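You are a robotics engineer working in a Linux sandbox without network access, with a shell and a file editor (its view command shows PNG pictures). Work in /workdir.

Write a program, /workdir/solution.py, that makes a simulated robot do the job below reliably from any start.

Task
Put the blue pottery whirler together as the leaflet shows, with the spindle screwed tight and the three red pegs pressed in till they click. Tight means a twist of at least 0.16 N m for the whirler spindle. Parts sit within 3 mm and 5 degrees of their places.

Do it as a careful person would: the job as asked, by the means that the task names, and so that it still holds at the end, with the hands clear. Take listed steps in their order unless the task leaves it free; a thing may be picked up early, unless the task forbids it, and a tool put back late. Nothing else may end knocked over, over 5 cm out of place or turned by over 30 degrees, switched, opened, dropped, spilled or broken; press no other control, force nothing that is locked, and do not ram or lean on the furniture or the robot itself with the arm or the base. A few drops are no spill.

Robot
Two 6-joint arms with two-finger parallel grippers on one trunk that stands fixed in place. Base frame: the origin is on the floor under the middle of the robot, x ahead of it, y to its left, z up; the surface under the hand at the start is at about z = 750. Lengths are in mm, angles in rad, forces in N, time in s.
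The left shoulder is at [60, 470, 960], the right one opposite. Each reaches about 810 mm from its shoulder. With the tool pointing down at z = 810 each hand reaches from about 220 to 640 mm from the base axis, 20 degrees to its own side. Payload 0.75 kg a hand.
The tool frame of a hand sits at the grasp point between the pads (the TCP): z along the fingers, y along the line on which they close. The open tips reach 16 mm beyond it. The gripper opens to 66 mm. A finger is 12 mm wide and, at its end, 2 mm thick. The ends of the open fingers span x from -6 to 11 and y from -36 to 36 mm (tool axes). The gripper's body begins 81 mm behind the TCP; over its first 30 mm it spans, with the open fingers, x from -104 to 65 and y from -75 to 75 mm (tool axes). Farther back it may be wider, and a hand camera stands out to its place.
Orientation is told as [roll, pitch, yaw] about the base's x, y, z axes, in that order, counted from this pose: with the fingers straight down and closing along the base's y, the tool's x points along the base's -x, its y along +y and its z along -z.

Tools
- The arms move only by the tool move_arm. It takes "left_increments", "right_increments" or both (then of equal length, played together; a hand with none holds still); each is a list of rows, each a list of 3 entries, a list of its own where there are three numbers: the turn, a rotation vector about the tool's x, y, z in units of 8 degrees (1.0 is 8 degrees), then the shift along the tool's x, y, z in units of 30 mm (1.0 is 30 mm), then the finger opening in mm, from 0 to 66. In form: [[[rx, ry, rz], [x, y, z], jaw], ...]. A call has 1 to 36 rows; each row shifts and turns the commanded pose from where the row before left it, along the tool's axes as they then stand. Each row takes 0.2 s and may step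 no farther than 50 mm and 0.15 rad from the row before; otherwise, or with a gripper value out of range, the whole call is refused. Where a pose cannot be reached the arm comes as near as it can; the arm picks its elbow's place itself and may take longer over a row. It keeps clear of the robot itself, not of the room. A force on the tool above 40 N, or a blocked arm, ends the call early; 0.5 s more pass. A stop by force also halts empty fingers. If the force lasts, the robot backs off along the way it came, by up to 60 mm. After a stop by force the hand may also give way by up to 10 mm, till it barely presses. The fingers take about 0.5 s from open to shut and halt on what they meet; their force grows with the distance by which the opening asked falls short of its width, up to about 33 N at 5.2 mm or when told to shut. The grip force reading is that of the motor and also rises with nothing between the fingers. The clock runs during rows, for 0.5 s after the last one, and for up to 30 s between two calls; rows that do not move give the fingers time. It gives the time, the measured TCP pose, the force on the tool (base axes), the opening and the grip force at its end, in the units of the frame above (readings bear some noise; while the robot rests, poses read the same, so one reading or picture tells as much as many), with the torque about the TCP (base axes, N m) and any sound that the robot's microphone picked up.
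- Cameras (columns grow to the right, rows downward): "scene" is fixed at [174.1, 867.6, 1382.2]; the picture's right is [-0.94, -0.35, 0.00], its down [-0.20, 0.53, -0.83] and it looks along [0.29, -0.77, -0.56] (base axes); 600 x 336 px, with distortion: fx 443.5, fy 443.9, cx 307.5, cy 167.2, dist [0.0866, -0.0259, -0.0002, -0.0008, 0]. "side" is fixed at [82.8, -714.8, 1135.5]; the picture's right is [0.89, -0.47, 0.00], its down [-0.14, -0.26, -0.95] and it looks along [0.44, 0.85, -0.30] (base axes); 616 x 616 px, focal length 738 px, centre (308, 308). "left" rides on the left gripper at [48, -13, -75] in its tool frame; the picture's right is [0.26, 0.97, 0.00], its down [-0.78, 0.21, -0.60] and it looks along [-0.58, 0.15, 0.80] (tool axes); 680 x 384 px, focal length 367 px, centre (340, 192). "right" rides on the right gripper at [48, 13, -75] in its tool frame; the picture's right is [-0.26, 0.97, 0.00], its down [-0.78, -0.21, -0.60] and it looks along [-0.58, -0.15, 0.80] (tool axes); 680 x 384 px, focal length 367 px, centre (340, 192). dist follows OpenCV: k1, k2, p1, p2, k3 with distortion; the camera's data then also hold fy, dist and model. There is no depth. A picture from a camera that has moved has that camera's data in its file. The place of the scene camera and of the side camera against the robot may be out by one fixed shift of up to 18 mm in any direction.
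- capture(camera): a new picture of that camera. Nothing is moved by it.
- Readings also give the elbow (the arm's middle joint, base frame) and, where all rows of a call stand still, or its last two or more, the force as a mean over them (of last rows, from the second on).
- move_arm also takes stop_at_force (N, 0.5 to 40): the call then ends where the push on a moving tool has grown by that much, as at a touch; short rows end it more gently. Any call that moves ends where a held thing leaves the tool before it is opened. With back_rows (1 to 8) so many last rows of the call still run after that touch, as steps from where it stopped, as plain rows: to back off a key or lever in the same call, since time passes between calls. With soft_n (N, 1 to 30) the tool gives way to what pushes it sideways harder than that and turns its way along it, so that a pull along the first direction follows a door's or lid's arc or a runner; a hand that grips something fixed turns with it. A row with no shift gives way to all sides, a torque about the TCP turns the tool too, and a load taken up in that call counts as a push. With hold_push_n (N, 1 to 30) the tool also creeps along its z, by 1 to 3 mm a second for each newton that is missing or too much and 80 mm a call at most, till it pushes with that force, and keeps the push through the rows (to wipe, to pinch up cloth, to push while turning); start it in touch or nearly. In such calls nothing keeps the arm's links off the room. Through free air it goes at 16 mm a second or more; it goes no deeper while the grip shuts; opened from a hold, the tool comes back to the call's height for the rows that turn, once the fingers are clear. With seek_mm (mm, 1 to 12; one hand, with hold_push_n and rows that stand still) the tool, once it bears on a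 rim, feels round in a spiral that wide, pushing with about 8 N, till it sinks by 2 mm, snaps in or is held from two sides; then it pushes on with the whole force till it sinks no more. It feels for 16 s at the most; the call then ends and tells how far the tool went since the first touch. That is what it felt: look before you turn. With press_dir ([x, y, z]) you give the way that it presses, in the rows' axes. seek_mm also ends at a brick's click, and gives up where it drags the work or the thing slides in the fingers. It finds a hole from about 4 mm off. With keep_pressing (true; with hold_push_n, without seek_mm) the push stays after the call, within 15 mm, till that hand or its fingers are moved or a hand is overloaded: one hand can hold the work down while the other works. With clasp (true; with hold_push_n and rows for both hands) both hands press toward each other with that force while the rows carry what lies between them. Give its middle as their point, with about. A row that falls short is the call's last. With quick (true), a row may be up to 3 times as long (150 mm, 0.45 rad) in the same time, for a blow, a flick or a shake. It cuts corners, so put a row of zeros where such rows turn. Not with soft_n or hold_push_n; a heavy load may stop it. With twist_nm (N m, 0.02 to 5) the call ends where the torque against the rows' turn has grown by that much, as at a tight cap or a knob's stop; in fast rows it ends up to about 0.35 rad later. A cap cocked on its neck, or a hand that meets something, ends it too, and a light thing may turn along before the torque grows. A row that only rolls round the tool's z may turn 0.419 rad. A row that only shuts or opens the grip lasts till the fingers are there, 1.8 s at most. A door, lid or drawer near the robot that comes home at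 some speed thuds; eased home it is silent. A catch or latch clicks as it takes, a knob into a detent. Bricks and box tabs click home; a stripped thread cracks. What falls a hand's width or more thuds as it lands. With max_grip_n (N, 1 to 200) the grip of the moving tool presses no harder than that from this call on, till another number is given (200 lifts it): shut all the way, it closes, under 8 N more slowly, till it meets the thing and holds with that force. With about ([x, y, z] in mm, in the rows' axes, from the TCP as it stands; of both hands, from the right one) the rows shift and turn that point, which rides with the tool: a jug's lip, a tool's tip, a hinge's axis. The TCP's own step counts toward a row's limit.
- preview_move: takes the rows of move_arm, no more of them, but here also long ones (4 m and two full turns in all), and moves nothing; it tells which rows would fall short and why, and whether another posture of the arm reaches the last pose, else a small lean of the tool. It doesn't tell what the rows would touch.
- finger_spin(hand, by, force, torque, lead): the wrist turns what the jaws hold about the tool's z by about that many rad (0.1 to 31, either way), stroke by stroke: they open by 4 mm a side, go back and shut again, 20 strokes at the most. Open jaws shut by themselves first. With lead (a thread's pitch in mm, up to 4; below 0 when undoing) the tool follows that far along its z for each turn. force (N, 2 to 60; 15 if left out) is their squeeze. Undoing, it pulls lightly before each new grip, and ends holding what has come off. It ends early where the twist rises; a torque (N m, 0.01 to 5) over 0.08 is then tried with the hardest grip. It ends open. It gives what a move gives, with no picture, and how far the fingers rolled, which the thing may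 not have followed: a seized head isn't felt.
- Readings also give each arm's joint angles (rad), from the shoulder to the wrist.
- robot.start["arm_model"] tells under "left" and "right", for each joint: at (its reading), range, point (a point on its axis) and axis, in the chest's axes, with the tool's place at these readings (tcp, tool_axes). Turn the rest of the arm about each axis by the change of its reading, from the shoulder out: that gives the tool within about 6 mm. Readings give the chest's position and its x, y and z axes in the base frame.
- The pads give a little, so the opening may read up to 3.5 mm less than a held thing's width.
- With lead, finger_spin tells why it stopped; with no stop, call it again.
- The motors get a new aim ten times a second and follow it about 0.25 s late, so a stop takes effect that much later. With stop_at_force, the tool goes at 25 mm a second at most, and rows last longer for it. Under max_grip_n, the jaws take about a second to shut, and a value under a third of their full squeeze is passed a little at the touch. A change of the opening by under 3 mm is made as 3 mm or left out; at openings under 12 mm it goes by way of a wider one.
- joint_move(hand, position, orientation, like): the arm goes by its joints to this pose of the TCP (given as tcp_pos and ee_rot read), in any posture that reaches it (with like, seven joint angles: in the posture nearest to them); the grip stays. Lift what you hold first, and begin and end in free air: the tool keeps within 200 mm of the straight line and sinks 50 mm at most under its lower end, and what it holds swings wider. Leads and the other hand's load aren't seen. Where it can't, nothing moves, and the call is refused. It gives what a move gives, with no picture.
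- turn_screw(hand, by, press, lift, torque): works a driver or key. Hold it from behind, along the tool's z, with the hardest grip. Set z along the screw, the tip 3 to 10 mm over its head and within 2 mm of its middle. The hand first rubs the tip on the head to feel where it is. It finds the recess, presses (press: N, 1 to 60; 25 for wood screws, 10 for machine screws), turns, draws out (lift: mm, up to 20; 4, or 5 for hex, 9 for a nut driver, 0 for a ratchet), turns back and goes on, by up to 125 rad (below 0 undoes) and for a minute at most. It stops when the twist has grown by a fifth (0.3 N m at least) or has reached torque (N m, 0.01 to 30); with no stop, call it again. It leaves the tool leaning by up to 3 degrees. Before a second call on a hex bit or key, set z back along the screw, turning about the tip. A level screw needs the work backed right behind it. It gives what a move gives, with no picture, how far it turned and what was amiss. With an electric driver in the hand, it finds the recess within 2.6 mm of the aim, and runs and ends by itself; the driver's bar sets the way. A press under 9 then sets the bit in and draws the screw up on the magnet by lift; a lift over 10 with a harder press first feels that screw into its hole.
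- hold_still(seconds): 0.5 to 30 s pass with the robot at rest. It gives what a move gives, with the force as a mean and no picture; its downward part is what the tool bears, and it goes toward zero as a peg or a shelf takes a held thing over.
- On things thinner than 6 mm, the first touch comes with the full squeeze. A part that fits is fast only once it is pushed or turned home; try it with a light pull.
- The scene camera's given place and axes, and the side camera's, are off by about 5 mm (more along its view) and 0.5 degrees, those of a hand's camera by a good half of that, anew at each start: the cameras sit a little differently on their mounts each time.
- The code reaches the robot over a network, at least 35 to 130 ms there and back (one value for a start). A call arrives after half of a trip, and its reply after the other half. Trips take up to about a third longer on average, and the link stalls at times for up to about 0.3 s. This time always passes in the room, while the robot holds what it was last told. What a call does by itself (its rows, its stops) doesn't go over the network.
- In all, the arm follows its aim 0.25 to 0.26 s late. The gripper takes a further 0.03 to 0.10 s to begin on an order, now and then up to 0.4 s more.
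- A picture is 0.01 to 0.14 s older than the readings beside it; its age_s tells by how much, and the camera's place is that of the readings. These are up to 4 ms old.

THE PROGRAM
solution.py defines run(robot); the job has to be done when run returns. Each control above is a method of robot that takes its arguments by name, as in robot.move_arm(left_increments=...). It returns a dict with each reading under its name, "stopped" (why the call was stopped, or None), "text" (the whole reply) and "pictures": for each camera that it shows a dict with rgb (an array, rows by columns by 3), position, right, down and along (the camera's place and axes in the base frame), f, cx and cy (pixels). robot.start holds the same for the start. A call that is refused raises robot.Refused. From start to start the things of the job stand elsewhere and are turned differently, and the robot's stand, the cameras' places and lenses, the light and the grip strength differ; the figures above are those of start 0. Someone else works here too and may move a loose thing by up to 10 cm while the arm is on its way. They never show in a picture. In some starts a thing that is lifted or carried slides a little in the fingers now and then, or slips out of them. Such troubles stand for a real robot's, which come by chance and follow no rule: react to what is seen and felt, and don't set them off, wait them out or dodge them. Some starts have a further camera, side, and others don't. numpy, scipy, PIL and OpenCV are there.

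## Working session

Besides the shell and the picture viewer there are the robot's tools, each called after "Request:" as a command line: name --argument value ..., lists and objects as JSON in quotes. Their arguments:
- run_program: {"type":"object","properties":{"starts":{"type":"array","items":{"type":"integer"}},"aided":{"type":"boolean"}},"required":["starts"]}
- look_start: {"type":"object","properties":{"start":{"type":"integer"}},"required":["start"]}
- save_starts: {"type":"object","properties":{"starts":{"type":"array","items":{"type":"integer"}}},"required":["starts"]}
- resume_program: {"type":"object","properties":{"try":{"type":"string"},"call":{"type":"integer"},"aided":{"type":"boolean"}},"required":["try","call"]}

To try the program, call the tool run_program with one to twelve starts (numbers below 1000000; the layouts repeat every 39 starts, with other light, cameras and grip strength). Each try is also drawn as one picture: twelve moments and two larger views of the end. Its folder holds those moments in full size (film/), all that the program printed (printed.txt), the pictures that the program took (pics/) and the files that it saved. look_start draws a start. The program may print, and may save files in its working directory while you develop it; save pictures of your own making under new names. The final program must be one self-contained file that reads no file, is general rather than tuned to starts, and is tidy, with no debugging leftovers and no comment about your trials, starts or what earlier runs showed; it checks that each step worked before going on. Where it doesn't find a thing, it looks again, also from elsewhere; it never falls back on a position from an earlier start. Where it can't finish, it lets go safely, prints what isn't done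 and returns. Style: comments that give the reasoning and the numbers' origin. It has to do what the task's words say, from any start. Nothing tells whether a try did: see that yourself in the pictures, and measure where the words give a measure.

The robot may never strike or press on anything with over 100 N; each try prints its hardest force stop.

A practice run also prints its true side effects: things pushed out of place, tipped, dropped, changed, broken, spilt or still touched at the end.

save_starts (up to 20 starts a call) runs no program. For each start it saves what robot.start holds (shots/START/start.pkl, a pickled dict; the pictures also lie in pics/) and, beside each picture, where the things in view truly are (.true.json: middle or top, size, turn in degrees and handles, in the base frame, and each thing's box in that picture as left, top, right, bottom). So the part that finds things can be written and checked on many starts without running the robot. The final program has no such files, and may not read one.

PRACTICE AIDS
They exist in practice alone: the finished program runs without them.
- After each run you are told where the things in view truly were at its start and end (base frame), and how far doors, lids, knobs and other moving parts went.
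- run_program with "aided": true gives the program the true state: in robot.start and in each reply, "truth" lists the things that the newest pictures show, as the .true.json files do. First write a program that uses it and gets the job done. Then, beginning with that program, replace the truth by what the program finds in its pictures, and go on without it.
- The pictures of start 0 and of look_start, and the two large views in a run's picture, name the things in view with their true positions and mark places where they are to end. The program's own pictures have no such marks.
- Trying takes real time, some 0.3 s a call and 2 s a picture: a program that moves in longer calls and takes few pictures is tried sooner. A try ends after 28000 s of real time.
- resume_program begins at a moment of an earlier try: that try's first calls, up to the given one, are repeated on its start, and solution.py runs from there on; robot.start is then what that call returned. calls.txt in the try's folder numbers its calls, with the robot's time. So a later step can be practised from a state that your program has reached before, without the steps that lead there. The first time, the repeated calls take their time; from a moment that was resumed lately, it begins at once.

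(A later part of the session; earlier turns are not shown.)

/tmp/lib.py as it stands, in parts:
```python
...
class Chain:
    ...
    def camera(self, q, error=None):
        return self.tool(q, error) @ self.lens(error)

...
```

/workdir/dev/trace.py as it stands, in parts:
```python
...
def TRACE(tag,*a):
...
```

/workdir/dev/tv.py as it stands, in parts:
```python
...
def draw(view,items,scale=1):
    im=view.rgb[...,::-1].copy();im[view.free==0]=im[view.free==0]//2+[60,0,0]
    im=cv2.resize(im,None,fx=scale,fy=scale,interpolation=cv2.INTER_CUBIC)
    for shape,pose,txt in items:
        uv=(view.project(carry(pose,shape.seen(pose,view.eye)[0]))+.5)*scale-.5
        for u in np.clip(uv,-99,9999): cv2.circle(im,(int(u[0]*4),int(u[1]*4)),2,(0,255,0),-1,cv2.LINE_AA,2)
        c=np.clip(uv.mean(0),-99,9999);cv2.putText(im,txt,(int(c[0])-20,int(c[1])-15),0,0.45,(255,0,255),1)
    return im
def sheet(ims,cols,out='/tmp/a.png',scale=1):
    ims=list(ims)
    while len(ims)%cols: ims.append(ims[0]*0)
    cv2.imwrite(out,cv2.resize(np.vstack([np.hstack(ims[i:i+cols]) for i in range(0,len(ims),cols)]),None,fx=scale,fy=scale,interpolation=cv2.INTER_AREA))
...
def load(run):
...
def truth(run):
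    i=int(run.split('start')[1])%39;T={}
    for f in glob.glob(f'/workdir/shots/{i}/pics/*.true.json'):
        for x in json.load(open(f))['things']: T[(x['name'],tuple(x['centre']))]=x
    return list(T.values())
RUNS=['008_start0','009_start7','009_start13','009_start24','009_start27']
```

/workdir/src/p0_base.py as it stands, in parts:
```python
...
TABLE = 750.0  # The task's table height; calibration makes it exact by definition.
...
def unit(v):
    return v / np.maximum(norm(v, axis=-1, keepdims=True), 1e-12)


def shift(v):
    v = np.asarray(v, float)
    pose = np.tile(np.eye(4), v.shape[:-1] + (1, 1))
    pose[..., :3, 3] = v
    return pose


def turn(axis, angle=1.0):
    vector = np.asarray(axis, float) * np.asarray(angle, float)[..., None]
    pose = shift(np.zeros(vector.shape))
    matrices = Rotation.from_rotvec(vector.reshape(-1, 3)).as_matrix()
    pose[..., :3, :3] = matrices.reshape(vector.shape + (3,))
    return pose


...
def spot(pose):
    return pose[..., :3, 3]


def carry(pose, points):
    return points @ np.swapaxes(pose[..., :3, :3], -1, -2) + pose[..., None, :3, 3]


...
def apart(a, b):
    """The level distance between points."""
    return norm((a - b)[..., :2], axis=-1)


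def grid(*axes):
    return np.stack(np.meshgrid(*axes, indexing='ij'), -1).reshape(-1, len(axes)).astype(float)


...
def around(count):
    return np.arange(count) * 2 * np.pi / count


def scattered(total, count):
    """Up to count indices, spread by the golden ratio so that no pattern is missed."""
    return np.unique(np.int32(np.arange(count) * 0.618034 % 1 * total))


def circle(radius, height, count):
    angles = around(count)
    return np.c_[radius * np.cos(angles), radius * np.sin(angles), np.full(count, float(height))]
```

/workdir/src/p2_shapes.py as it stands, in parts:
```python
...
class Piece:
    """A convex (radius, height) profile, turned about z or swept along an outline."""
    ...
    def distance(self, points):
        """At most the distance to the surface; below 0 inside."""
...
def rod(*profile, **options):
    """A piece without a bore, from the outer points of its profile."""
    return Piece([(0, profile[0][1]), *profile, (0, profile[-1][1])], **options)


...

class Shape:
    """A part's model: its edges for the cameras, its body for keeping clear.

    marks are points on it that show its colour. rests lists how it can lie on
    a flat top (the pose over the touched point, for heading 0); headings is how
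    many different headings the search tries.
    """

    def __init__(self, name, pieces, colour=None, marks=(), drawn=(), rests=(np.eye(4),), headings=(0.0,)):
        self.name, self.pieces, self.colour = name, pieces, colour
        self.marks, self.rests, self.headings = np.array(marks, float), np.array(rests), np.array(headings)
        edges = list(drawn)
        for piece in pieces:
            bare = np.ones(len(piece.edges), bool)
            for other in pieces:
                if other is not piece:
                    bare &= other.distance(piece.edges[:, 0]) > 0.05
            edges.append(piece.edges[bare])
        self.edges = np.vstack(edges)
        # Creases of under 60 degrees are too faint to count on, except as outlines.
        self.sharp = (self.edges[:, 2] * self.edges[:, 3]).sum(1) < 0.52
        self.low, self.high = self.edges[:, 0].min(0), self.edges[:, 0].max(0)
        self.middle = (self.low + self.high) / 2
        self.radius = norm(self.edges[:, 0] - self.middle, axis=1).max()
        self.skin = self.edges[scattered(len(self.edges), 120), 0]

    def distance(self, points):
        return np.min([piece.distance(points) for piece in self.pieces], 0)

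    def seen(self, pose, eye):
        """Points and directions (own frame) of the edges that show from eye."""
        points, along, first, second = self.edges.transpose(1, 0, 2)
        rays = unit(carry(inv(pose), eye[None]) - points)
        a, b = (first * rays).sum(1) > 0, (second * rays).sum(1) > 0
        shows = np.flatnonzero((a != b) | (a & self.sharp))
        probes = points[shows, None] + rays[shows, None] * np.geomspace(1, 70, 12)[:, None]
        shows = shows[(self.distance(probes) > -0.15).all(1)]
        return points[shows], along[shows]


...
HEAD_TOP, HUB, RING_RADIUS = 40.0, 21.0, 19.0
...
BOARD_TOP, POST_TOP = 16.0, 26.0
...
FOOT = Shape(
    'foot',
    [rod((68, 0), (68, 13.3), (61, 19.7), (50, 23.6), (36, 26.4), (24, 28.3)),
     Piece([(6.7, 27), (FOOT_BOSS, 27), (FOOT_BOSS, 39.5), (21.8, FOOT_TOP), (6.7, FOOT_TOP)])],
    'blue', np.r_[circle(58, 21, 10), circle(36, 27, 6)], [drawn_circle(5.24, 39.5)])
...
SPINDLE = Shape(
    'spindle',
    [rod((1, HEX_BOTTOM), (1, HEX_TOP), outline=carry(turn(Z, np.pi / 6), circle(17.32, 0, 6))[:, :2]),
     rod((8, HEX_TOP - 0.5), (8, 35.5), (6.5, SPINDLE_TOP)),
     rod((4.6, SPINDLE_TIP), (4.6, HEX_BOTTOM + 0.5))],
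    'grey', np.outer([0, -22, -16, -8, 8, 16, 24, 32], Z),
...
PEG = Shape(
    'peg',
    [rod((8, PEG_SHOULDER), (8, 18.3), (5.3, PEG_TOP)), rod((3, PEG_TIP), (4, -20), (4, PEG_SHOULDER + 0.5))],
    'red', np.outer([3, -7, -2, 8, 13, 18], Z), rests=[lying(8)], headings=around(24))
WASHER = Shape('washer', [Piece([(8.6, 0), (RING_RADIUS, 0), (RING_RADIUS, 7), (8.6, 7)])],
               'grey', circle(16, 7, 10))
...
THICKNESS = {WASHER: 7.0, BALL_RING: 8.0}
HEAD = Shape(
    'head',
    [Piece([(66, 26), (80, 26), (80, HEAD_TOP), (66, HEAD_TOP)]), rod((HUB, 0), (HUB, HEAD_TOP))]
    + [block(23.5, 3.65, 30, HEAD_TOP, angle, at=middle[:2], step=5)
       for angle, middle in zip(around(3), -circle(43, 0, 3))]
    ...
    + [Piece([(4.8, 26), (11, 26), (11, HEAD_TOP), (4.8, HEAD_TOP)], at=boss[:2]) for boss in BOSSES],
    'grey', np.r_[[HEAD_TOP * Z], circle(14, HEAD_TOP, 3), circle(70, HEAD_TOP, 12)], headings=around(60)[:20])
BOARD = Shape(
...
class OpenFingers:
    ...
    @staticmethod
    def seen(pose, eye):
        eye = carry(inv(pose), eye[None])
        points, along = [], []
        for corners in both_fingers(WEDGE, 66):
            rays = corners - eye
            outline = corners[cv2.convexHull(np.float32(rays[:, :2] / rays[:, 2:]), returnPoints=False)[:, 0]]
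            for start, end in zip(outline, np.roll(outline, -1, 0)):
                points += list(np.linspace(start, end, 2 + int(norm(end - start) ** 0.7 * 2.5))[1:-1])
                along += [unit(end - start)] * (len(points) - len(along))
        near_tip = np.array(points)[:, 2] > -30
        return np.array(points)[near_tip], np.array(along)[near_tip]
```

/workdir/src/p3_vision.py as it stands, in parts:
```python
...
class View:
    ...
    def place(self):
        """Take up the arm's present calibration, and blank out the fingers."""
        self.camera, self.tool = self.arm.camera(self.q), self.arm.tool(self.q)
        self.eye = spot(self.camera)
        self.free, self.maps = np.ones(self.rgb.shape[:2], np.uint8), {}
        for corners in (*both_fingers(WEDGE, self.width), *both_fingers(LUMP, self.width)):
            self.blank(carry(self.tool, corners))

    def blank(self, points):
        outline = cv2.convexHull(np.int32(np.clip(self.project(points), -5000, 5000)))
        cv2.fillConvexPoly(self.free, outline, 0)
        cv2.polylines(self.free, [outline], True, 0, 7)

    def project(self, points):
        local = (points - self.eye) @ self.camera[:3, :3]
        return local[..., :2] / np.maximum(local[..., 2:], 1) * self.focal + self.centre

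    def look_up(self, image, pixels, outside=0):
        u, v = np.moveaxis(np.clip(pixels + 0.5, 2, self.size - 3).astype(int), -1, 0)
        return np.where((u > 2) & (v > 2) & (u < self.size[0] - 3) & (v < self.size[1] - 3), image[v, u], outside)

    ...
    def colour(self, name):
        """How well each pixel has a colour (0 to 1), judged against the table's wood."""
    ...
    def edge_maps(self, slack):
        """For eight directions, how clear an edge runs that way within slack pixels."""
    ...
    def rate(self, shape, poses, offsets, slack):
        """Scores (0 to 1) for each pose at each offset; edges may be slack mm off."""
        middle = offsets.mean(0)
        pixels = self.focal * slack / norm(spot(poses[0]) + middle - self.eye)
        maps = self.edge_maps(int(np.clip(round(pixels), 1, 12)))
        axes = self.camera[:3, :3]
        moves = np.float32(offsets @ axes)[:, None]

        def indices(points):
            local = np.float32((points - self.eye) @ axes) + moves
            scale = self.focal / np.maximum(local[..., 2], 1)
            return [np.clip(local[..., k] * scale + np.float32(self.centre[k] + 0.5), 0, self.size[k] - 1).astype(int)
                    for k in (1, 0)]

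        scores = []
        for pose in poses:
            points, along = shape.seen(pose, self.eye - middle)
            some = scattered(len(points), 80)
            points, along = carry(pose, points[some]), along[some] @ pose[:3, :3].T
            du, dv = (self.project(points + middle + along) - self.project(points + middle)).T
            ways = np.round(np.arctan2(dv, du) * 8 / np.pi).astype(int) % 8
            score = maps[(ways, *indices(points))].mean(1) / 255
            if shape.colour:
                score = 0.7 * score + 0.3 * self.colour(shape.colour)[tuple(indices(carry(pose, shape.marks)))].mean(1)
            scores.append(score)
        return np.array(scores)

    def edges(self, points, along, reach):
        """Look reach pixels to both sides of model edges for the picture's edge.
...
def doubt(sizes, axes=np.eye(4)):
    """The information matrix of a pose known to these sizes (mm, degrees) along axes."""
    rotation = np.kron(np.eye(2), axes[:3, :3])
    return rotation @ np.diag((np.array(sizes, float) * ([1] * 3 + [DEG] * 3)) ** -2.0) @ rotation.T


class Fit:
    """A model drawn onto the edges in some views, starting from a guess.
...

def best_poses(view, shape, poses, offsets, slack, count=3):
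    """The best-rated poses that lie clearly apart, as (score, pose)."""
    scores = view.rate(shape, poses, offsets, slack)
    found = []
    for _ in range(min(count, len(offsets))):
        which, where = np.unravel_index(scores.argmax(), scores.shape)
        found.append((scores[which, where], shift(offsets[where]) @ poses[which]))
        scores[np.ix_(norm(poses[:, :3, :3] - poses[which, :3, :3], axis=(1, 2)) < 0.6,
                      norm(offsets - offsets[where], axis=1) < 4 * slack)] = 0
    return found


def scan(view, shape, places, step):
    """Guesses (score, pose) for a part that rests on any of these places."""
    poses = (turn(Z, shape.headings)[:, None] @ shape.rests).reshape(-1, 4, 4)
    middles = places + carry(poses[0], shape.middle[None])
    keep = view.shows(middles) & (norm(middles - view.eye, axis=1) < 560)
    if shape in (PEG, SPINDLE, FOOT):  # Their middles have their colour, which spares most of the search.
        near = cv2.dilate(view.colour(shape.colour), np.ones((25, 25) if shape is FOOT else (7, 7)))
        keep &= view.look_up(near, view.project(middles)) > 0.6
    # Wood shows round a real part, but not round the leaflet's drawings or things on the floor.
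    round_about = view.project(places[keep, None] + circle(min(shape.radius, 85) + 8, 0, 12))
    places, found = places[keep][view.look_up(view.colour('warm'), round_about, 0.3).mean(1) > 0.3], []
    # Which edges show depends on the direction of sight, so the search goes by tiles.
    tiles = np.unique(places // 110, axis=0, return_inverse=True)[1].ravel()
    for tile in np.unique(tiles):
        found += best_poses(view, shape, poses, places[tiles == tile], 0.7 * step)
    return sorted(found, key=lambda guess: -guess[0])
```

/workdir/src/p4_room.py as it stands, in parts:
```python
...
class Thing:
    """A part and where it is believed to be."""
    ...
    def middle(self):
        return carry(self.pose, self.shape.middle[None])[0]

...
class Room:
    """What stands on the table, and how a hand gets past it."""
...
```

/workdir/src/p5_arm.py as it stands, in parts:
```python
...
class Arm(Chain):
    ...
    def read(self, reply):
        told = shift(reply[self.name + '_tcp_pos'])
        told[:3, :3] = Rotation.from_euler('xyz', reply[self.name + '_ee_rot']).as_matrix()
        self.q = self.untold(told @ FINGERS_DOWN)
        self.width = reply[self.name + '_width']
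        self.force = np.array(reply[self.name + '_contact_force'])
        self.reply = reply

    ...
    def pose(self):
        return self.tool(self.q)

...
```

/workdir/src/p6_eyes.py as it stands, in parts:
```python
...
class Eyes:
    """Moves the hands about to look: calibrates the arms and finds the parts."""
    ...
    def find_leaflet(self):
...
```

View /workdir/start0/pics/000_scene.png

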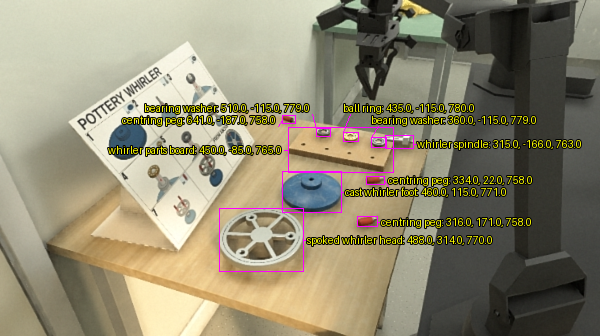

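```bash
cd /workdir; python3 - <<'E'
p='/workdir/src/p2_shapes.py';s=open(p).read()
s=s.replace("""HEAD = Shape(
    'head',
    [Piece([(66, 26), (80, 26), (80, HEAD_TOP), (66, HEAD_TOP)]), rod((HUB, 0), (HUB, HEAD_TOP))]
    + [block""","""# The head's round pieces are searched for first, because they need no heading.
RIM = Shape('rim', [Piece([(66, 26), (80, 26), (80, HEAD_TOP), (66, HEAD_TOP)]), rod((HUB, 0), (HUB, HEAD_TOP))],
            'grey', np.r_[[HEAD_TOP * Z], circle(14, HEAD_TOP, 3), circle(70, HEAD_TOP, 12)])
HEAD = Shape(
    'head',
    RIM.pieces
    + [block""")
s=s.replace("""    'grey', np.r_[[HEAD_TOP * Z], circle(14, HEAD_TOP, 3), circle(70, HEAD_TOP, 12)], headings=around(60)[:20])""","""    'grey', RIM.marks, headings=around(90)[:30])""")
open(p,'w').write(s)
p='/workdir/src/p3_vision.py';s=open(p).read()
a=s.index("    if shape in (PEG, SPINDLE, FOOT)");b=s.index("    # Wood shows round a real")
s=s[:a]+"""    if shape in (PEG, SPINDLE, FOOT):  # Their middles have their colour, which spares most of the search.
        near = cv2.dilate(view.colour(shape.colour), np.ones((25, 25) if shape is FOOT else (7, 7)))
        keep &= view.look_up(near, view.project(middles)) > 0.52
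    if shape.radius < 50:  # Nor is a small part anywhere without clear edges close by.
        near = cv2.blur(view.edge_maps(0).max(0), (21, 21))
        keep &= view.look_up(near, view.project(middles)) > 22
"""+s[b:]
open(p,'w').write(s)
E
cat > /tmp/t.py <<'E'
exec(open('/workdir/dev/tv.py').read())
CFG={RIM:(5,0,'head'),WASHER:(3,POST_TOP,'washer ring'),SPINDLE:(4,0,'spindle'),PEG:(3,0,'peg')}
res={s:[] for s in CFG};tm={s:0 for s in CFG};bad=[];n=0
for run in RUNS:
    A,V,F=load(run);T=truth(run);ft=[t for t in T if 'foot' in t['name']][0]['centre']
    G=turn(Z,np.arctan2(F[1,3],F[0,3])-np.arctan2(ft[1],ft[0]))
    for v in V[::4]:
        n+=1
        for s,(step,h,names) in CFG.items():
            t0=time.time();places=grid(np.arange(200,760,step),np.arange(-400,580,step),[TABLE+h])
            tp=carry(G,np.array([t['centre'] for t in T if t['name'].split()[-1] in names.split()]))
            found=scan(v,s,places,step)[:5];tm[s]+=time.time()-t0
            for sc,g in found:
                if sc<.4: break
                f=Fit(s,g,[v],doubt([10,10,1.5,2,2,15] if s not in(PEG,SPINDLE) else [10,10,2,6,6,15]),step*.8);good=apart(tp,spot(f.pose)).min()<11
                res[s].append((good,sc,f.match,f.visible,f.tint,run[4:],V.index(v)))
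                if not good and f.match>.55 and f.visible>.5 and f.tint>.5: bad.append(draw(v,[(s,f.pose,f'{s.name} {sc:.2f} {f.match:.2f} {f.visible:.2f} {f.tint:.2f}')]))
    print(run,{s.name:round(t/n,2) for s,t in tm.items()},flush=True)
for s in CFG:
    R=np.array([r[:5] for r in res[s]]);g=R[:,0]>0;vis=R[:,3]>.6
    print(s.name,'true',(g&vis).sum(),'\n',np.percentile(R[g&vis,1:],[5,25,50,90],axis=0).T[[0,1,3]].ravel(),'\n false',(~g&vis).sum(),R[~g&vis][np.argsort(-R[~g&vis,2])[:4],1:].ravel())
print(len(bad))
if bad: sheet(bad[:12],3,scale=.8)
E
OMP_NUM_THREADS=1 timeout 400 python3 /tmp/t.py
```

```text
008_start0 {'rim': 0.38, 'washer': 0.13, 'spindle': 4.46, 'peg': 0.17}
009_start7 {'rim': 0.36, 'washer': 0.12, 'spindle': 3.99, 'peg': 0.18}
009_start13 {'rim': 0.34, 'washer': 0.12, 'spindle': 4.01, 'peg': 0.15}
009_start24 {'rim': 0.34, 'washer': 0.11, 'spindle': 3.96, 'peg': 0.14}
009_start27 {'rim': 0.33, 'washer': 0.11, 'spindle': 3.85, 'peg': 0.14}
rim true 23 
 [0.5  0.6  0.69 0.74 0.35 0.46 0.75 0.86 0.82 0.9  0.98 0.98] 
 false 75 [0.54 0.51 0.84 0.95 0.6  0.49 0.69 0.87 0.62 0.47 0.85 0.92 0.55 0.46 1.   0.93]
washer true 22 
 [0.49 0.58 0.67 0.91 0.48 0.61 0.71 0.89 0.02 0.28 0.65 0.98] 
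 false 115 [0.69 0.79 1.   0.65 0.66 0.72 1.   0.84 0.46 0.69 1.   0.24 0.61 0.68 1.   0.72]
spindle true 11 
 [0.6  0.63 0.65 0.79 0.42 0.5  0.65 0.84 0.92 0.96 0.97 0.97] 
 false 124 [0.69 0.76 0.98 0.77 0.68 0.74 1.   0.97 0.7  0.74 1.   0.55 0.68 0.69 1.   0.93]
peg true 66 
 [0.58 0.67 0.78 0.86 0.45 0.59 0.73 0.9  0.65 0.94 0.96 0.96] 
 false 19 [0.85 0.91 1.   0.81 0.84 0.88 1.   0.65 0.82 0.87 1.   0.66 0.78 0.77 1.   0.81]
69
```

View /tmp/a.png

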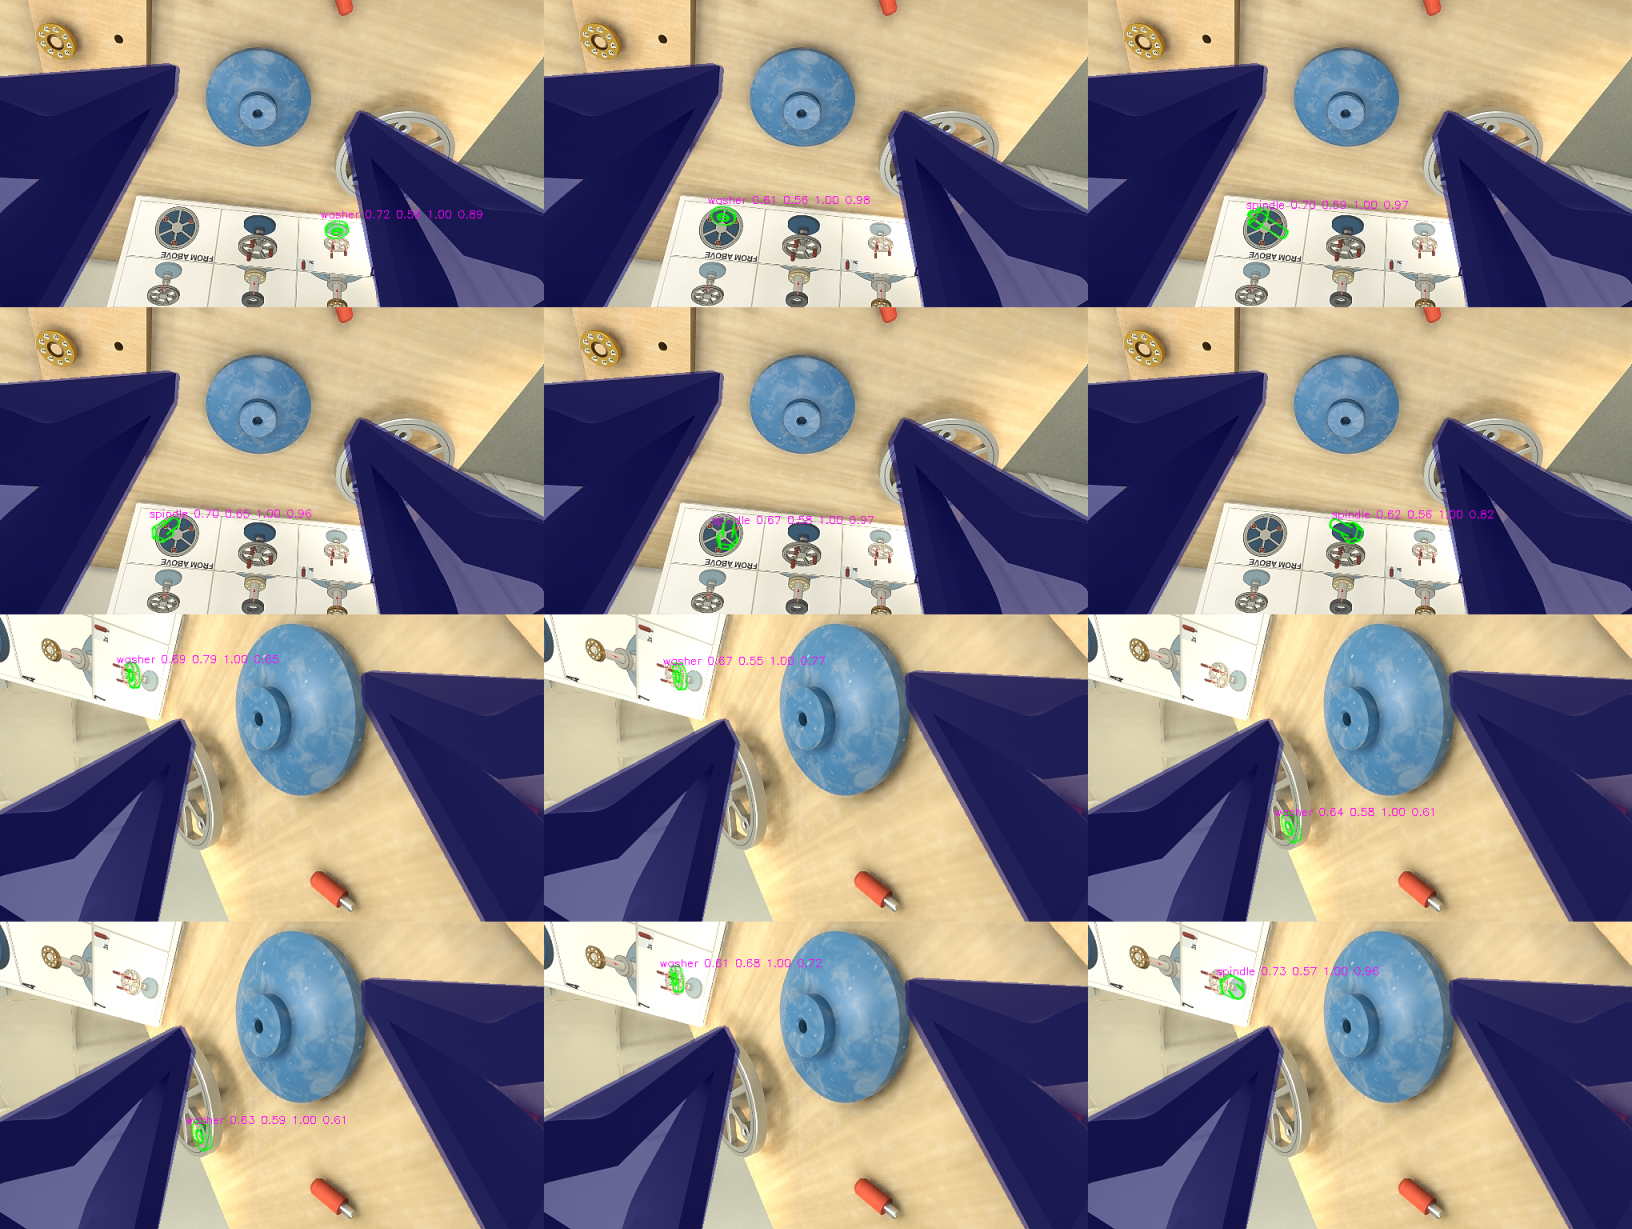

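```bash
cd /workdir; python3 - <<'E'
p='/workdir/src/p3_vision.py';s=open(p).read()
s=s.replace("""            self.blank(carry(self.tool, corners))

    def blank(self, points):
        outline = cv2.convexHull(np.int32(np.clip(self.project(points), -5000, 5000)))
        cv2.fillConvexPoly(self.free, outline, 0)
        cv2.polylines(self.free, [outline], True, 0, 7)
""","""            self.blank(self.free, carry(self.tool, corners))

    def blank(self, mask, points):
        points = points[(points - self.eye) @ self.camera[:3, 2] > 5]
        if len(points):
            outline = cv2.convexHull(np.int32(np.clip(self.project(points), -5000, 5000)))
            cv2.fillConvexPoly(mask, outline, 0)
            cv2.polylines(mask, [outline], True, 0, 7)

    def beside(self, things):
        \"\"\"The free pixels that none of these things covers.\"\"\"
        mask = self.free.copy()
        for thing in things:
            self.blank(mask, carry(thing.pose, thing.shape.edges[:, 0]))
        return mask
""")
a=s.index("def best_poses(")
s=s[:a]+'''def best_poses(views, shape, poses, offsets, slack, count=3):
    """The best-rated poses that lie clearly apart, as (score, pose)."""
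    scores = np.mean([view.rate(shape, poses, offsets, slack) for view in views], 0)
    found = []
    for _ in range(min(count, len(offsets))):
        which, where = np.unravel_index(scores.argmax(), scores.shape)
        found.append((scores[which, where], shift(offsets[where]) @ poses[which]))
        scores[np.ix_(norm(poses[:, :3, :3] - poses[which, :3, :3], axis=(1, 2)) < 0.6,
                      norm(offsets - offsets[where], axis=1) < 4 * slack)] = 0
    return found


def scan(views, shape, places, step, known=()):
    """Guesses (score, pose, views that show it) for a part that rests on any of these places."""
    poses = (turn(Z, shape.headings)[:, None] @ shape.rests).reshape(-1, 4, 4)
    middles = places + carry(poses[0], shape.middle[None])
    # The part's colour must show there from most sides; that spares most of the search.
    shown, votes = np.zeros((2, len(views), len(places)))
    for k, view in enumerate(views):
        shown[k] = view.look_up(view.beside(known), view.project(middles)) * (norm(middles - view.eye, axis=1) < 560)
        there = shown[k] > 0
        if len(poses) > 1:
            tint, marks = cv2.dilate(view.colour(shape.colour), np.ones((5, 5))), middles[there, None]
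        else:
            tint, marks = view.colour(shape.colour), places[there, None] + shape.marks[::2]
        votes[k, there] = view.look_up(tint, view.project(marks), 0.4).mean(1)
    keep = votes.sum(0) > 0.57 * shown.sum(0) + 0.02
    # Which edges show depends on the direction of sight, so the search goes by tiles.
    places, shown, found = places[keep], shown[:, keep], []
    tiles = np.unique(places // 70, axis=0, return_inverse=True)[1].ravel()
    for tile in np.unique(tiles):
        own = places[tiles == tile]
        worth = shown[:, tiles == tile].mean(1) ** 2 / norm([view.eye for view in views] - own.mean(0), axis=1)
        best = [views[k] for k in np.argsort(-worth)[:3] if worth[k] > 0.3 * worth.max()]
        found += [(*guess, best) for guess in best_poses(best[:2], shape, poses, own, 0.7 * step, 2)]
    return sorted(found, key=lambda guess: -guess[0])

'''
open(p,'w').write(s)
E
cat > /tmp/t.py <<'E'
exec(open('/workdir/dev/tv.py').read())
CFG={RIM:(5,0,'head'),PEG:(3,0,'peg'),WASHER:(3,POST_TOP,'washer'),SPINDLE:(4,0,'spindle')}
for run in RUNS:
    A,V,F=load(run);T=truth(run);ft=[t for t in T if 'foot' in t['name']][0]['centre']
    G=turn(Z,np.arctan2(F[1,3],F[0,3])-np.arctan2(ft[1],ft[0]))
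    e=Eyes.__new__(Eyes);e.room=Room();e.views=V[:16];e.foot=Thing(FOOT,F);e.room.things=[e.foot];TRACE=lambda *a:0
    e.explore=lambda *a:print('explore')
    e.find_leaflet();print(run)
    for s,(step,h,names) in CFG.items():
        t0=time.time();places=grid(np.arange(200,760,step),np.arange(-400,580,step),[TABLE+h])
        tp=carry(G,np.array([t['centre'] for t in T if t['name'].split()[-1] in names.split()]))
        found=scan(V,s,places,step,e.room.things);t1=time.time()-t0;out=[]
        for sc,g,vs in found[:8]:
            if sc<.4: break
            f=Fit(s,g,vs,doubt([10,10,1.5,2,2,15] if s not in(PEG,SPINDLE) else [10,10,2,6,6,15]),step*.8);d=apart(tp,spot(f.pose)).min()
            dup=any(apart(spot(t.pose),spot(f.pose))<15 for t in e.room.things)
            if not dup: out.append(f"{'OK' if d<7 else 'BAD'}({d:.0f}) s{sc:.2f} m{f.match:.2f} v{f.visible:.2f} t{f.tint:.2f} n{len(vs)}")
            if d<7 and not dup: e.room.things.append(Thing(s,f.pose))
        print(' ',s.name,f'{t1:.1f}s',len(found),' | '.join(out[:5]),flush=True)
E
OMP_NUM_THREADS=1 timeout 500 python3 /tmp/t.py
```

```text
008_start0
  rim 2.6s 157 OK(1) s0.68 m0.65 v0.82 t0.95 n3 | BAD(18) s0.45 m0.32 v0.75 t0.50 n3 | BAD(651) s0.42 m0.16 v0.97 t0.98 n1 | BAD(723) s0.42 m0.23 v0.78 t0.98 n1 | BAD(709) s0.42 m0.24 v0.89 t0.98 n1
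  peg 1.4s 10 OK(1) s0.87 m0.77 v1.00 t0.99 n3 | OK(0) s0.86 m0.93 v0.93 t0.99 n3 | OK(2) s0.85 m0.93 v1.00 t0.87 n3 | BAD(15) s0.43 m0.27 v1.00 t0.93 n3
  washer 1.5s 163 OK(1) s0.86 m0.80 v0.97 t0.96 n3 | OK(1) s0.83 m0.85 v0.95 t0.86 n3 | BAD(224) s0.52 m0.38 v0.62 t0.96 n1 | BAD(196) s0.51 m0.34 v1.00 t0.98 n1 | BAD(224) s0.51 m0.32 v0.88 t0.96 n1
  spindle 33.9s 151 OK(2) s0.66 m0.70 v0.89 t0.70 n3 | BAD(152) s0.59 m0.46 v1.00 t0.97 n1 | BAD(117) s0.58 m0.36 v1.00 t0.97 n1 | BAD(435) s0.57 m0.35 v1.00 t0.75 n1 | BAD(144) s0.57 m0.41 v1.00 t0.97 n1
009_start7
  rim 2.6s 171 BAD(7) s0.66 m0.63 v0.76 t0.99 n3 | BAD(13) s0.49 m0.38 v0.71 t0.80 n3 | BAD(682) s0.46 m0.24 v0.56 t0.92 n1 | BAD(694) s0.45 m0.18 v0.51 t0.84 n1 | BAD(274) s0.41 m0.10 v0.70 t0.98 n1
  peg 1.2s 10 BAD(9) s0.82 m0.61 v1.00 t0.99 n3 | BAD(8) s0.80 m0.71 v1.00 t0.99 n3 | OK(7) s0.80 m0.69 v0.92 t0.99 n3 | BAD(17) s0.65 m0.41 v1.00 t0.99 n3 | BAD(10) s0.64 m0.33 v1.00 t0.99 n3
  washer 1.5s 193 BAD(8) s0.85 m0.66 v0.89 t0.94 n3 | BAD(8) s0.79 m0.77 v0.77 t0.97 n3 | BAD(10) s0.65 m0.62 v0.67 t0.80 n3 | BAD(12) s0.58 m0.55 v0.93 t0.79 n3 | BAD(459) s0.54 m0.43 v1.00 t0.60 n3
  spindle 48.5s 211 BAD(8) s0.74 m0.51 v0.94 t0.93 n3 | BAD(422) s0.58 m0.37 v0.83 t0.84 n3 | BAD(508) s0.57 m0.55 v0.67 t0.54 n1 | BAD(495) s0.57 m0.38 v0.78 t0.72 n1 | BAD(419) s0.56 m0.35 v0.76 t0.90 n3
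009_start13
  rim 2.2s 175 OK(6) s0.67 m0.68 v0.64 t0.99 n3 | BAD(712) s0.44 m0.13 v0.36 t0.95 n1 | BAD(704) s0.44 m0.11 v0.40 t0.95 n1 | BAD(677) s0.43 m0.10 v0.54 t0.98 n1 | BAD(680) s0.43 m0.11 v0.49 t0.97 n1
  peg 1.4s 14 OK(6) s0.82 m0.84 v1.00 t0.93 n3 | BAD(8) s0.80 m0.73 v0.90 t0.99 n3 | OK(1) s0.80 m0.77 v1.00 t0.88 n3 | BAD(16) s0.69 m0.44 v0.98 t0.99 n3 | OK(4) s0.54 m0.37 v0.95 t0.82 n3
  washer 1.4s 182 OK(3) s0.77 m0.69 v0.96 t0.91 n3 | OK(4) s0.77 m0.71 v0.91 t0.89 n3 | BAD(291) s0.49 m0.23 v0.69 t0.91 n2 | BAD(210) s0.48 m0.32 v1.00 t0.92 n2 | BAD(234) s0.46 m0.17 v1.00 t0.98 n1
  spindle 39.3s 179 OK(4) s0.75 m0.50 v1.00 t0.93 n3 | BAD(662) s0.60 m0.47 v0.78 t0.95 n1 | BAD(651) s0.59 m0.44 v0.79 t0.95 n1 | BAD(570) s0.58 m0.42 v1.00 t0.97 n1 | BAD(578) s0.57 m0.41 v1.00 t0.97 n1
009_start24
  rim 2.0s 173 OK(4) s0.74 m0.76 v0.76 t0.99 n3 | BAD(318) s0.43 m0.06 v0.56 t0.92 n3 | BAD(719) s0.43 m0.09 v0.50 t0.96 n1 | BAD(307) s0.42 m0.06 v0.60 t0.96 n3 | BAD(701) s0.42 m0.09 v0.61 t0.98 n1
  peg 1.1s 8 OK(5) s0.88 m0.72 v0.98 t0.99 n3 | OK(6) s0.82 m0.77 v1.00 t0.93 n3 | OK(4) s0.79 m0.72 v0.70 t0.99 n3 | BAD(22) s0.43 m0.24 v0.72 t0.82 n3
  washer 1.5s 180 OK(5) s0.90 m0.75 v0.84 t0.99 n3 | OK(6) s0.81 m0.69 v0.87 t0.99 n3 | BAD(160) s0.54 m0.36 v1.00 t0.98 n1 | BAD(166) s0.53 m0.30 v1.00 t0.98 n1 | BAD(490) s0.53 m0.34 v1.00 t0.94 n1
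  spindle 41.4s 174 OK(6) s0.77 m0.60 v0.92 t0.92 n3 | BAD(444) s0.60 m0.34 v1.00 t0.97 n1 | BAD(445) s0.59 m0.46 v1.00 t0.97 n1 | BAD(689) s0.57 m0.39 v1.00 t0.97 n1 | BAD(37) s0.57 m0.50 v1.00 t0.98 n2
009_start27
  rim 2.7s 177 OK(3) s0.79 m0.75 v0.82 t0.99 n3 | BAD(17) s0.65 m0.42 v0.93 t0.83 n3 | BAD(15) s0.62 m0.39 v0.92 t0.86 n3 | BAD(84) s0.52 m0.34 v1.00 t0.88 n1 | BAD(84) s0.51 m0.31 v0.67 t0.88 n3
  peg 1.6s 12 OK(2) s0.81 m0.60 v1.00 t0.99 n3 | OK(2) s0.78 m0.71 v1.00 t0.99 n3 | OK(2) s0.74 m0.60 v0.87 t0.99 n3
  washer 1.6s 174 OK(3) s0.89 m0.61 v0.96 t0.99 n3 | OK(2) s0.80 m0.74 v0.92 t0.98 n3 | BAD(96) s0.49 m0.27 v1.00 t0.88 n3 | BAD(85) s0.46 m0.33 v1.00 t0.80 n3 | BAD(162) s0.44 m0.18 v1.00 t0.99 n3
  spindle 41.4s 161 OK(2) s0.77 m0.71 v1.00 t0.97 n3 | BAD(246) s0.62 m0.38 v1.00 t0.97 n1 | BAD(255) s0.60 m0.44 v1.00 t0.97 n1 | BAD(635) s0.60 m0.58 v0.56 t0.95 n1 | BAD(636) s0.58 m0.58 v0.44 t0.93 n1
```

```bash
cd /workdir; python3 - <<'E'
p='/workdir/src/p3_vision.py';s=open(p).read()
s=s.replace("""    keep = votes.sum(0) > 0.57 * shown.sum(0) + 0.02
    # Which edges show depends on the direction of sight, so the search goes by tiles.
    places, shown, found = places[keep], shown[:, keep], []
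""","""    keep = votes.sum(0) > 0.57 * shown.sum(0) + 0.02
    places, shown = places[keep], shown[:, keep]
    # Wood shows round a real part, but not round things on the floor.
    round_about = places[:, None] + circle(min(shape.radius, 85) + 8, 0, 8)
    wood = [view.look_up(view.colour('warm'), view.project(round_about), 0.3).mean(1) for view in views]
    keep = ((np.array(wood) - 0.42) * shown).sum(0) > 0
    # Which edges show depends on the direction of sight, so the search goes by tiles.
    places, shown, found = places[keep], shown[:, keep], []
""")
open(p,'w').write(s)
E
sed -i "s/if d<7 and not dup/if d<10 and not dup and f.match>.45/; s/'OK' if d<7/'OK' if d<10/; s/out\[:5\]/out[:4]/" /tmp/t.py
OMP_NUM_THREADS=1 timeout 500 python3 /tmp/t.py; python3 - <<'E'
import pickle,numpy as np
print(np.array([pickle.load(open(f'/workdir/shots/{i}/start.pkl','rb'))['chest position'] for i in range(0,39,4)]).T)
E
```

```text
008_start0
  rim 2.5s 97 OK(1) s0.68 m0.65 v0.82 t0.95 n3 | BAD(18) s0.45 m0.32 v0.75 t0.50 n3
  peg 1.6s 10 OK(1) s0.87 m0.77 v1.00 t0.99 n3 | OK(0) s0.86 m0.93 v0.93 t0.99 n3 | OK(2) s0.85 m0.93 v1.00 t0.87 n3 | BAD(15) s0.43 m0.27 v1.00 t0.93 n3
  washer 2.0s 81 OK(1) s0.86 m0.80 v0.97 t0.96 n3 | OK(1) s0.83 m0.85 v0.95 t0.86 n3 | BAD(79) s0.51 m0.43 v1.00 t0.66 n2 | BAD(93) s0.50 m0.44 v1.00 t0.62 n2
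  spindle 20.3s 81 OK(2) s0.66 m0.70 v0.89 t0.70 n3 | BAD(435) s0.57 m0.35 v1.00 t0.75 n1 | BAD(68) s0.56 m0.34 v1.00 t0.91 n1 | BAD(412) s0.53 m0.43 v1.00 t0.70 n1
009_start7
  rim 4.7s 86 OK(7) s0.66 m0.63 v0.76 t0.99 n3 | BAD(45) s0.40 m0.28 v0.81 t0.77 n3 | BAD(62) s0.40 m0.25 v0.80 t0.74 n3
  peg 1.6s 10 OK(9) s0.82 m0.61 v1.00 t0.99 n3 | OK(8) s0.80 m0.71 v1.00 t0.99 n3 | OK(7) s0.80 m0.69 v0.92 t0.99 n3
  washer 1.5s 76 OK(8) s0.85 m0.66 v0.89 t0.94 n3 | OK(8) s0.79 m0.77 v0.77 t0.97 n3
  spindle 19.1s 86 OK(8) s0.74 m0.51 v0.94 t0.93 n3 | BAD(159) s0.50 m0.31 v1.00 t0.91 n1 | BAD(448) s0.48 m0.07 v0.67 t0.98 n3 | BAD(363) s0.48 m0.25 v1.00 t0.81 n3
009_start13
  rim 2.6s 97 OK(6) s0.67 m0.68 v0.64 t0.99 n3 | BAD(194) s0.41 m0.14 v0.57 t0.88 n3
  peg 1.4s 14 OK(6) s0.82 m0.84 v1.00 t0.93 n3 | OK(8) s0.80 m0.73 v0.90 t0.99 n3 | OK(1) s0.80 m0.77 v1.00 t0.88 n3
  washer 1.5s 76 OK(3) s0.77 m0.69 v0.96 t0.91 n3 | OK(4) s0.77 m0.71 v0.91 t0.89 n3 | BAD(352) s0.47 m0.27 v0.90 t0.65 n3 | BAD(224) s0.45 m0.38 v1.00 t0.79 n1
  spindle 19.8s 90 OK(4) s0.75 m0.50 v1.00 t0.93 n3 | BAD(419) s0.55 m0.38 v0.76 t0.94 n1 | BAD(477) s0.55 m0.36 v0.69 t0.98 n2 | BAD(581) s0.54 m0.39 v0.83 t0.96 n1
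009_start24
  rim 2.5s 89 OK(4) s0.74 m0.76 v0.76 t0.99 n3 | BAD(318) s0.43 m0.06 v0.56 t0.92 n3 | BAD(307) s0.42 m0.06 v0.60 t0.96 n3 | BAD(304) s0.41 m0.09 v0.64 t0.91 n3
  peg 1.2s 8 OK(5) s0.88 m0.72 v0.98 t0.99 n3 | OK(6) s0.82 m0.77 v1.00 t0.93 n3 | OK(4) s0.79 m0.72 v0.70 t0.99 n3 | BAD(22) s0.43 m0.24 v0.72 t0.82 n3
  washer 1.6s 75 OK(5) s0.90 m0.75 v0.84 t0.99 n3 | OK(6) s0.81 m0.69 v0.87 t0.99 n3 | BAD(167) s0.51 m0.38 v1.00 t0.81 n2 | BAD(154) s0.47 m0.41 v1.00 t0.67 n2
  spindle 19.4s 87 OK(6) s0.77 m0.60 v0.92 t0.92 n3 | BAD(36) s0.57 m0.42 v1.00 t0.99 n3 | BAD(132) s0.54 m0.37 v1.00 t0.95 n1 | BAD(34) s0.51 m0.24 v1.00 t0.99 n3
009_start27
  rim 3.0s 75 OK(3) s0.79 m0.75 v0.82 t0.99 n3 | BAD(21) s0.61 m0.43 v0.83 t0.78 n3 | BAD(86) s0.51 m0.29 v0.67 t0.88 n3 | BAD(66) s0.50 m0.29 v0.72 t0.81 n3
  peg 1.6s 12 OK(2) s0.81 m0.60 v1.00 t0.99 n3 | OK(2) s0.78 m0.71 v1.00 t0.99 n3 | OK(2) s0.74 m0.60 v0.87 t0.99 n3
  washer 1.8s 58 OK(3) s0.89 m0.61 v0.96 t0.99 n3 | OK(2) s0.80 m0.74 v0.92 t0.98 n3 | BAD(85) s0.47 m0.33 v1.00 t0.80 n3 | BAD(101) s0.46 m0.17 v1.00 t0.86 n3
  spindle 14.6s 65 OK(2) s0.78 m0.71 v1.00 t0.97 n3 | BAD(246) s0.62 m0.38 v1.00 t0.97 n1 | BAD(255) s0.60 m0.44 v1.00 t0.97 n1 | BAD(635) s0.60 m0.58 v0.56 t0.95 n1
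[[-0.000e+00  1.000e-01  1.000e-01  1.000e-01  0.000e+00  0.000e+00
   0.000e+00  0.000e+00 -1.000e-01 -1.000e-01]
 [ 0.000e+00 -1.000e-01  2.000e-01 -1.000e-01  1.000e-01  0.000e+00
   0.000e+00 -0.000e+00  1.000e-01  0.000e+00]
 [ 9.598e+02  9.601e+02  9.600e+02  9.600e+02  9.601e+02  9.600e+02
   9.599e+02  9.601e+02  9.601e+02  9.600e+02]]
```

```bash
cd /workdir; python3 - <<'E'
p='/workdir/src/p2_shapes.py';s=open(p).read()
s=s.replace('''    def seen(self, pose, eye):
        """Points and directions (own frame) of the edges that show from eye."""
        points, along, first, second = self.edges.transpose(1, 0, 2)
        rays = unit(carry(inv(pose), eye[None]) - points)
        a, b = (first * rays).sum(1) > 0, (second * rays).sum(1) > 0
        shows = np.flatnonzero((a != b) | (a & self.sharp))
        probes = points[shows, None] + rays[shows, None] * np.geomspace(1, 70, 12)[:, None]
        shows = shows[(self.distance(probes) > -0.15).all(1)]
''','''    def seen(self, pose, eye, most=None):
        """Points and directions (own frame) of the edges that show from eye."""
        points, along, first, second = self.edges.transpose(1, 0, 2)
        eye = carry(inv(pose), eye[None])[0]
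        a, b = (self.edges[:, 2:] @ eye > self.planes).T
        shows = np.flatnonzero((a != b) | (a & self.sharp))
        if most:
            shows = shows[scattered(len(shows), most)]
        probes = points[shows, None] + unit(eye - points[shows])[:, None] * PROBES
        shows = shows[(self.distance(probes) > -0.15).all(1)]
''').replace('''        points, along, first, second = self.edges.transpose(1, 0, 2)
        eye = carry(inv(pose), eye[None])[0]
''','''        points, along = self.edges[:, 0], self.edges[:, 1]
        eye = carry(inv(pose), eye[None])[0]
''')
s=s.replace('''        self.low, self.high =''','''        self.planes = (self.edges[:, 2:] * self.edges[:, :1]).sum(2)
        self.low, self.high =''')
s=s.replace('''class Shape:
''','''PROBES = np.geomspace(1, 70, 10)[:, None]  # Where along a line of sight a part may hide its own edge.


class Shape:
''')
s=s.replace("    def seen(pose, eye):\n","    def seen(pose, eye, most=None):\n").replace("""        near_tip = np.array(points)[:, 2] > -30
        return np.array(points)[near_tip], np.array(along)[near_tip]""","""        near_tip = np.flatnonzero(np.array(points)[:, 2] > -30)
        if most:
            near_tip = near_tip[scattered(len(near_tip), most)]
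        return np.array(points)[near_tip], np.array(along)[near_tip]""")
open(p,'w').write(s)
p='/workdir/src/p3_vision.py';s=open(p).read()
s=s.replace('''            points, along = shape.seen(pose, self.eye - middle)
            some = scattered(len(points), 80)
            points, along = carry(pose, points[some]), along[some] @ pose[:3, :3].T
''','''            points, along = shape.seen(pose, self.eye - middle, 90)
            points, along = carry(pose, points), along @ pose[:3, :3].T
''')
s=s.replace('''    keep = votes.sum(0) > 0.57 * shown.sum(0) + 0.02
    places, shown = places[keep], shown[:, keep]
''','''    keep = votes.sum(0) > 0.57 * shown.sum(0) + 0.02
    if len(poses) > 1:  # So must edges, close by.
        busy = [view.look_up(cv2.blur(view.edge_maps(0).max(0), (25, 25)), view.project(middles)) for view in views]
        keep &= ((np.array(busy) - 25.0) * shown).sum(0) > 0
    places, shown = places[keep], shown[:, keep]
''')
open(p,'w').write(s)
E
sed -i "s/CFG={RIM:(5,0,'head'),/CFG={RIM:(5,0,'head'),/" /tmp/t.py;OMP_NUM_THREADS=1 timeout 500 python3 /tmp/t.py | grep -v washer | cut -c1-150
```

```text
008_start0
  rim 2.7s 97 OK(1) s0.68 m0.64 v0.82 t0.95 n3 | BAD(18) s0.44 m0.31 v0.75 t0.51 n3 | BAD(586) s0.40 m0.18 v0.69 t0.81 n2
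  peg 2.1s 10 OK(1) s0.88 m0.77 v1.00 t0.99 n3 | OK(0) s0.87 m0.93 v0.93 t0.99 n3 | OK(2) s0.85 m0.93 v1.00 t0.87 n3 | BAD(16) s0.44 m0.28 v1.00 t0.93
  spindle 10.6s 69 OK(2) s0.65 m0.71 v0.89 t0.70 n3 | BAD(434) s0.57 m0.37 v1.00 t0.75 n1 | BAD(445) s0.53 m0.36 v0.85 t0.74 n1 | BAD(78) s0.53 m0.31 
009_start7
  rim 2.5s 86 OK(7) s0.69 m0.63 v0.76 t0.99 n3 | BAD(48) s0.40 m0.28 v0.80 t0.74 n3
  peg 1.2s 10 OK(9) s0.84 m0.60 v1.00 t0.99 n3 | OK(7) s0.81 m0.69 v0.92 t0.99 n3 | OK(8) s0.80 m0.71 v1.00 t0.99 n3
  spindle 10.7s 81 OK(8) s0.73 m0.51 v0.94 t0.93 n3 | BAD(159) s0.48 m0.27 v1.00 t0.91 n1 | BAD(447) s0.48 m0.14 v0.66 t0.98 n3 | BAD(144) s0.47 m0.33
009_start13
  rim 2.7s 97 OK(6) s0.68 m0.68 v0.64 t0.99 n3 | BAD(194) s0.41 m0.12 v0.58 t0.88 n3 | BAD(245) s0.40 m0.09 v0.56 t0.97 n3
  peg 1.3s 14 OK(6) s0.83 m0.84 v1.00 t0.93 n3 | OK(6) s0.80 m0.68 v0.92 t0.99 n3 | OK(1) s0.80 m0.77 v1.00 t0.88 n3
  spindle 11.1s 79 OK(4) s0.74 m0.51 v1.00 t0.93 n3 | BAD(481) s0.55 m0.40 v0.65 t0.98 n2 | BAD(422) s0.55 m0.27 v0.78 t0.95 n1 | BAD(581) s0.55 m0.39
009_start24
  rim 2.1s 89 OK(4) s0.74 m0.76 v0.76 t0.99 n3 | BAD(310) s0.43 m0.06 v0.62 t0.94 n3 | BAD(328) s0.42 m0.07 v0.54 t0.92 n3 | BAD(325) s0.42 m0.06 v0.5
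  peg 1.2s 8 OK(5) s0.88 m0.72 v0.98 t0.99 n3 | OK(6) s0.84 m0.77 v1.00 t0.93 n3 | OK(4) s0.80 m0.72 v0.70 t0.99 n3 | BAD(22) s0.43 m0.26 v0.73 t0.77 
  spindle 11.2s 77 OK(6) s0.77 m0.60 v0.92 t0.92 n3 | BAD(36) s0.57 m0.44 v1.00 t0.99 n3 | BAD(132) s0.54 m0.37 v1.00 t0.95 n1 | BAD(35) s0.50 m0.30 v
009_start27
  rim 2.5s 75 OK(3) s0.77 m0.75 v0.82 t0.99 n3 | BAD(14) s0.59 m0.38 v0.83 t0.89 n3 | BAD(84) s0.50 m0.30 v0.67 t0.86 n3 | BAD(67) s0.49 m0.31 v0.72 t
  peg 1.7s 12 OK(2) s0.83 m0.60 v1.00 t0.99 n3 | OK(2) s0.79 m0.71 v1.00 t0.99 n3 | OK(2) s0.75 m0.61 v0.87 t0.99 n3
  spindle 8.1s 55 OK(2) s0.78 m0.71 v1.00 t0.97 n3 | BAD(246) s0.62 m0.38 v1.00 t0.97 n1 | BAD(255) s0.60 m0.45 v1.00 t0.97 n1 | BAD(635) s0.60 m0.58 
```

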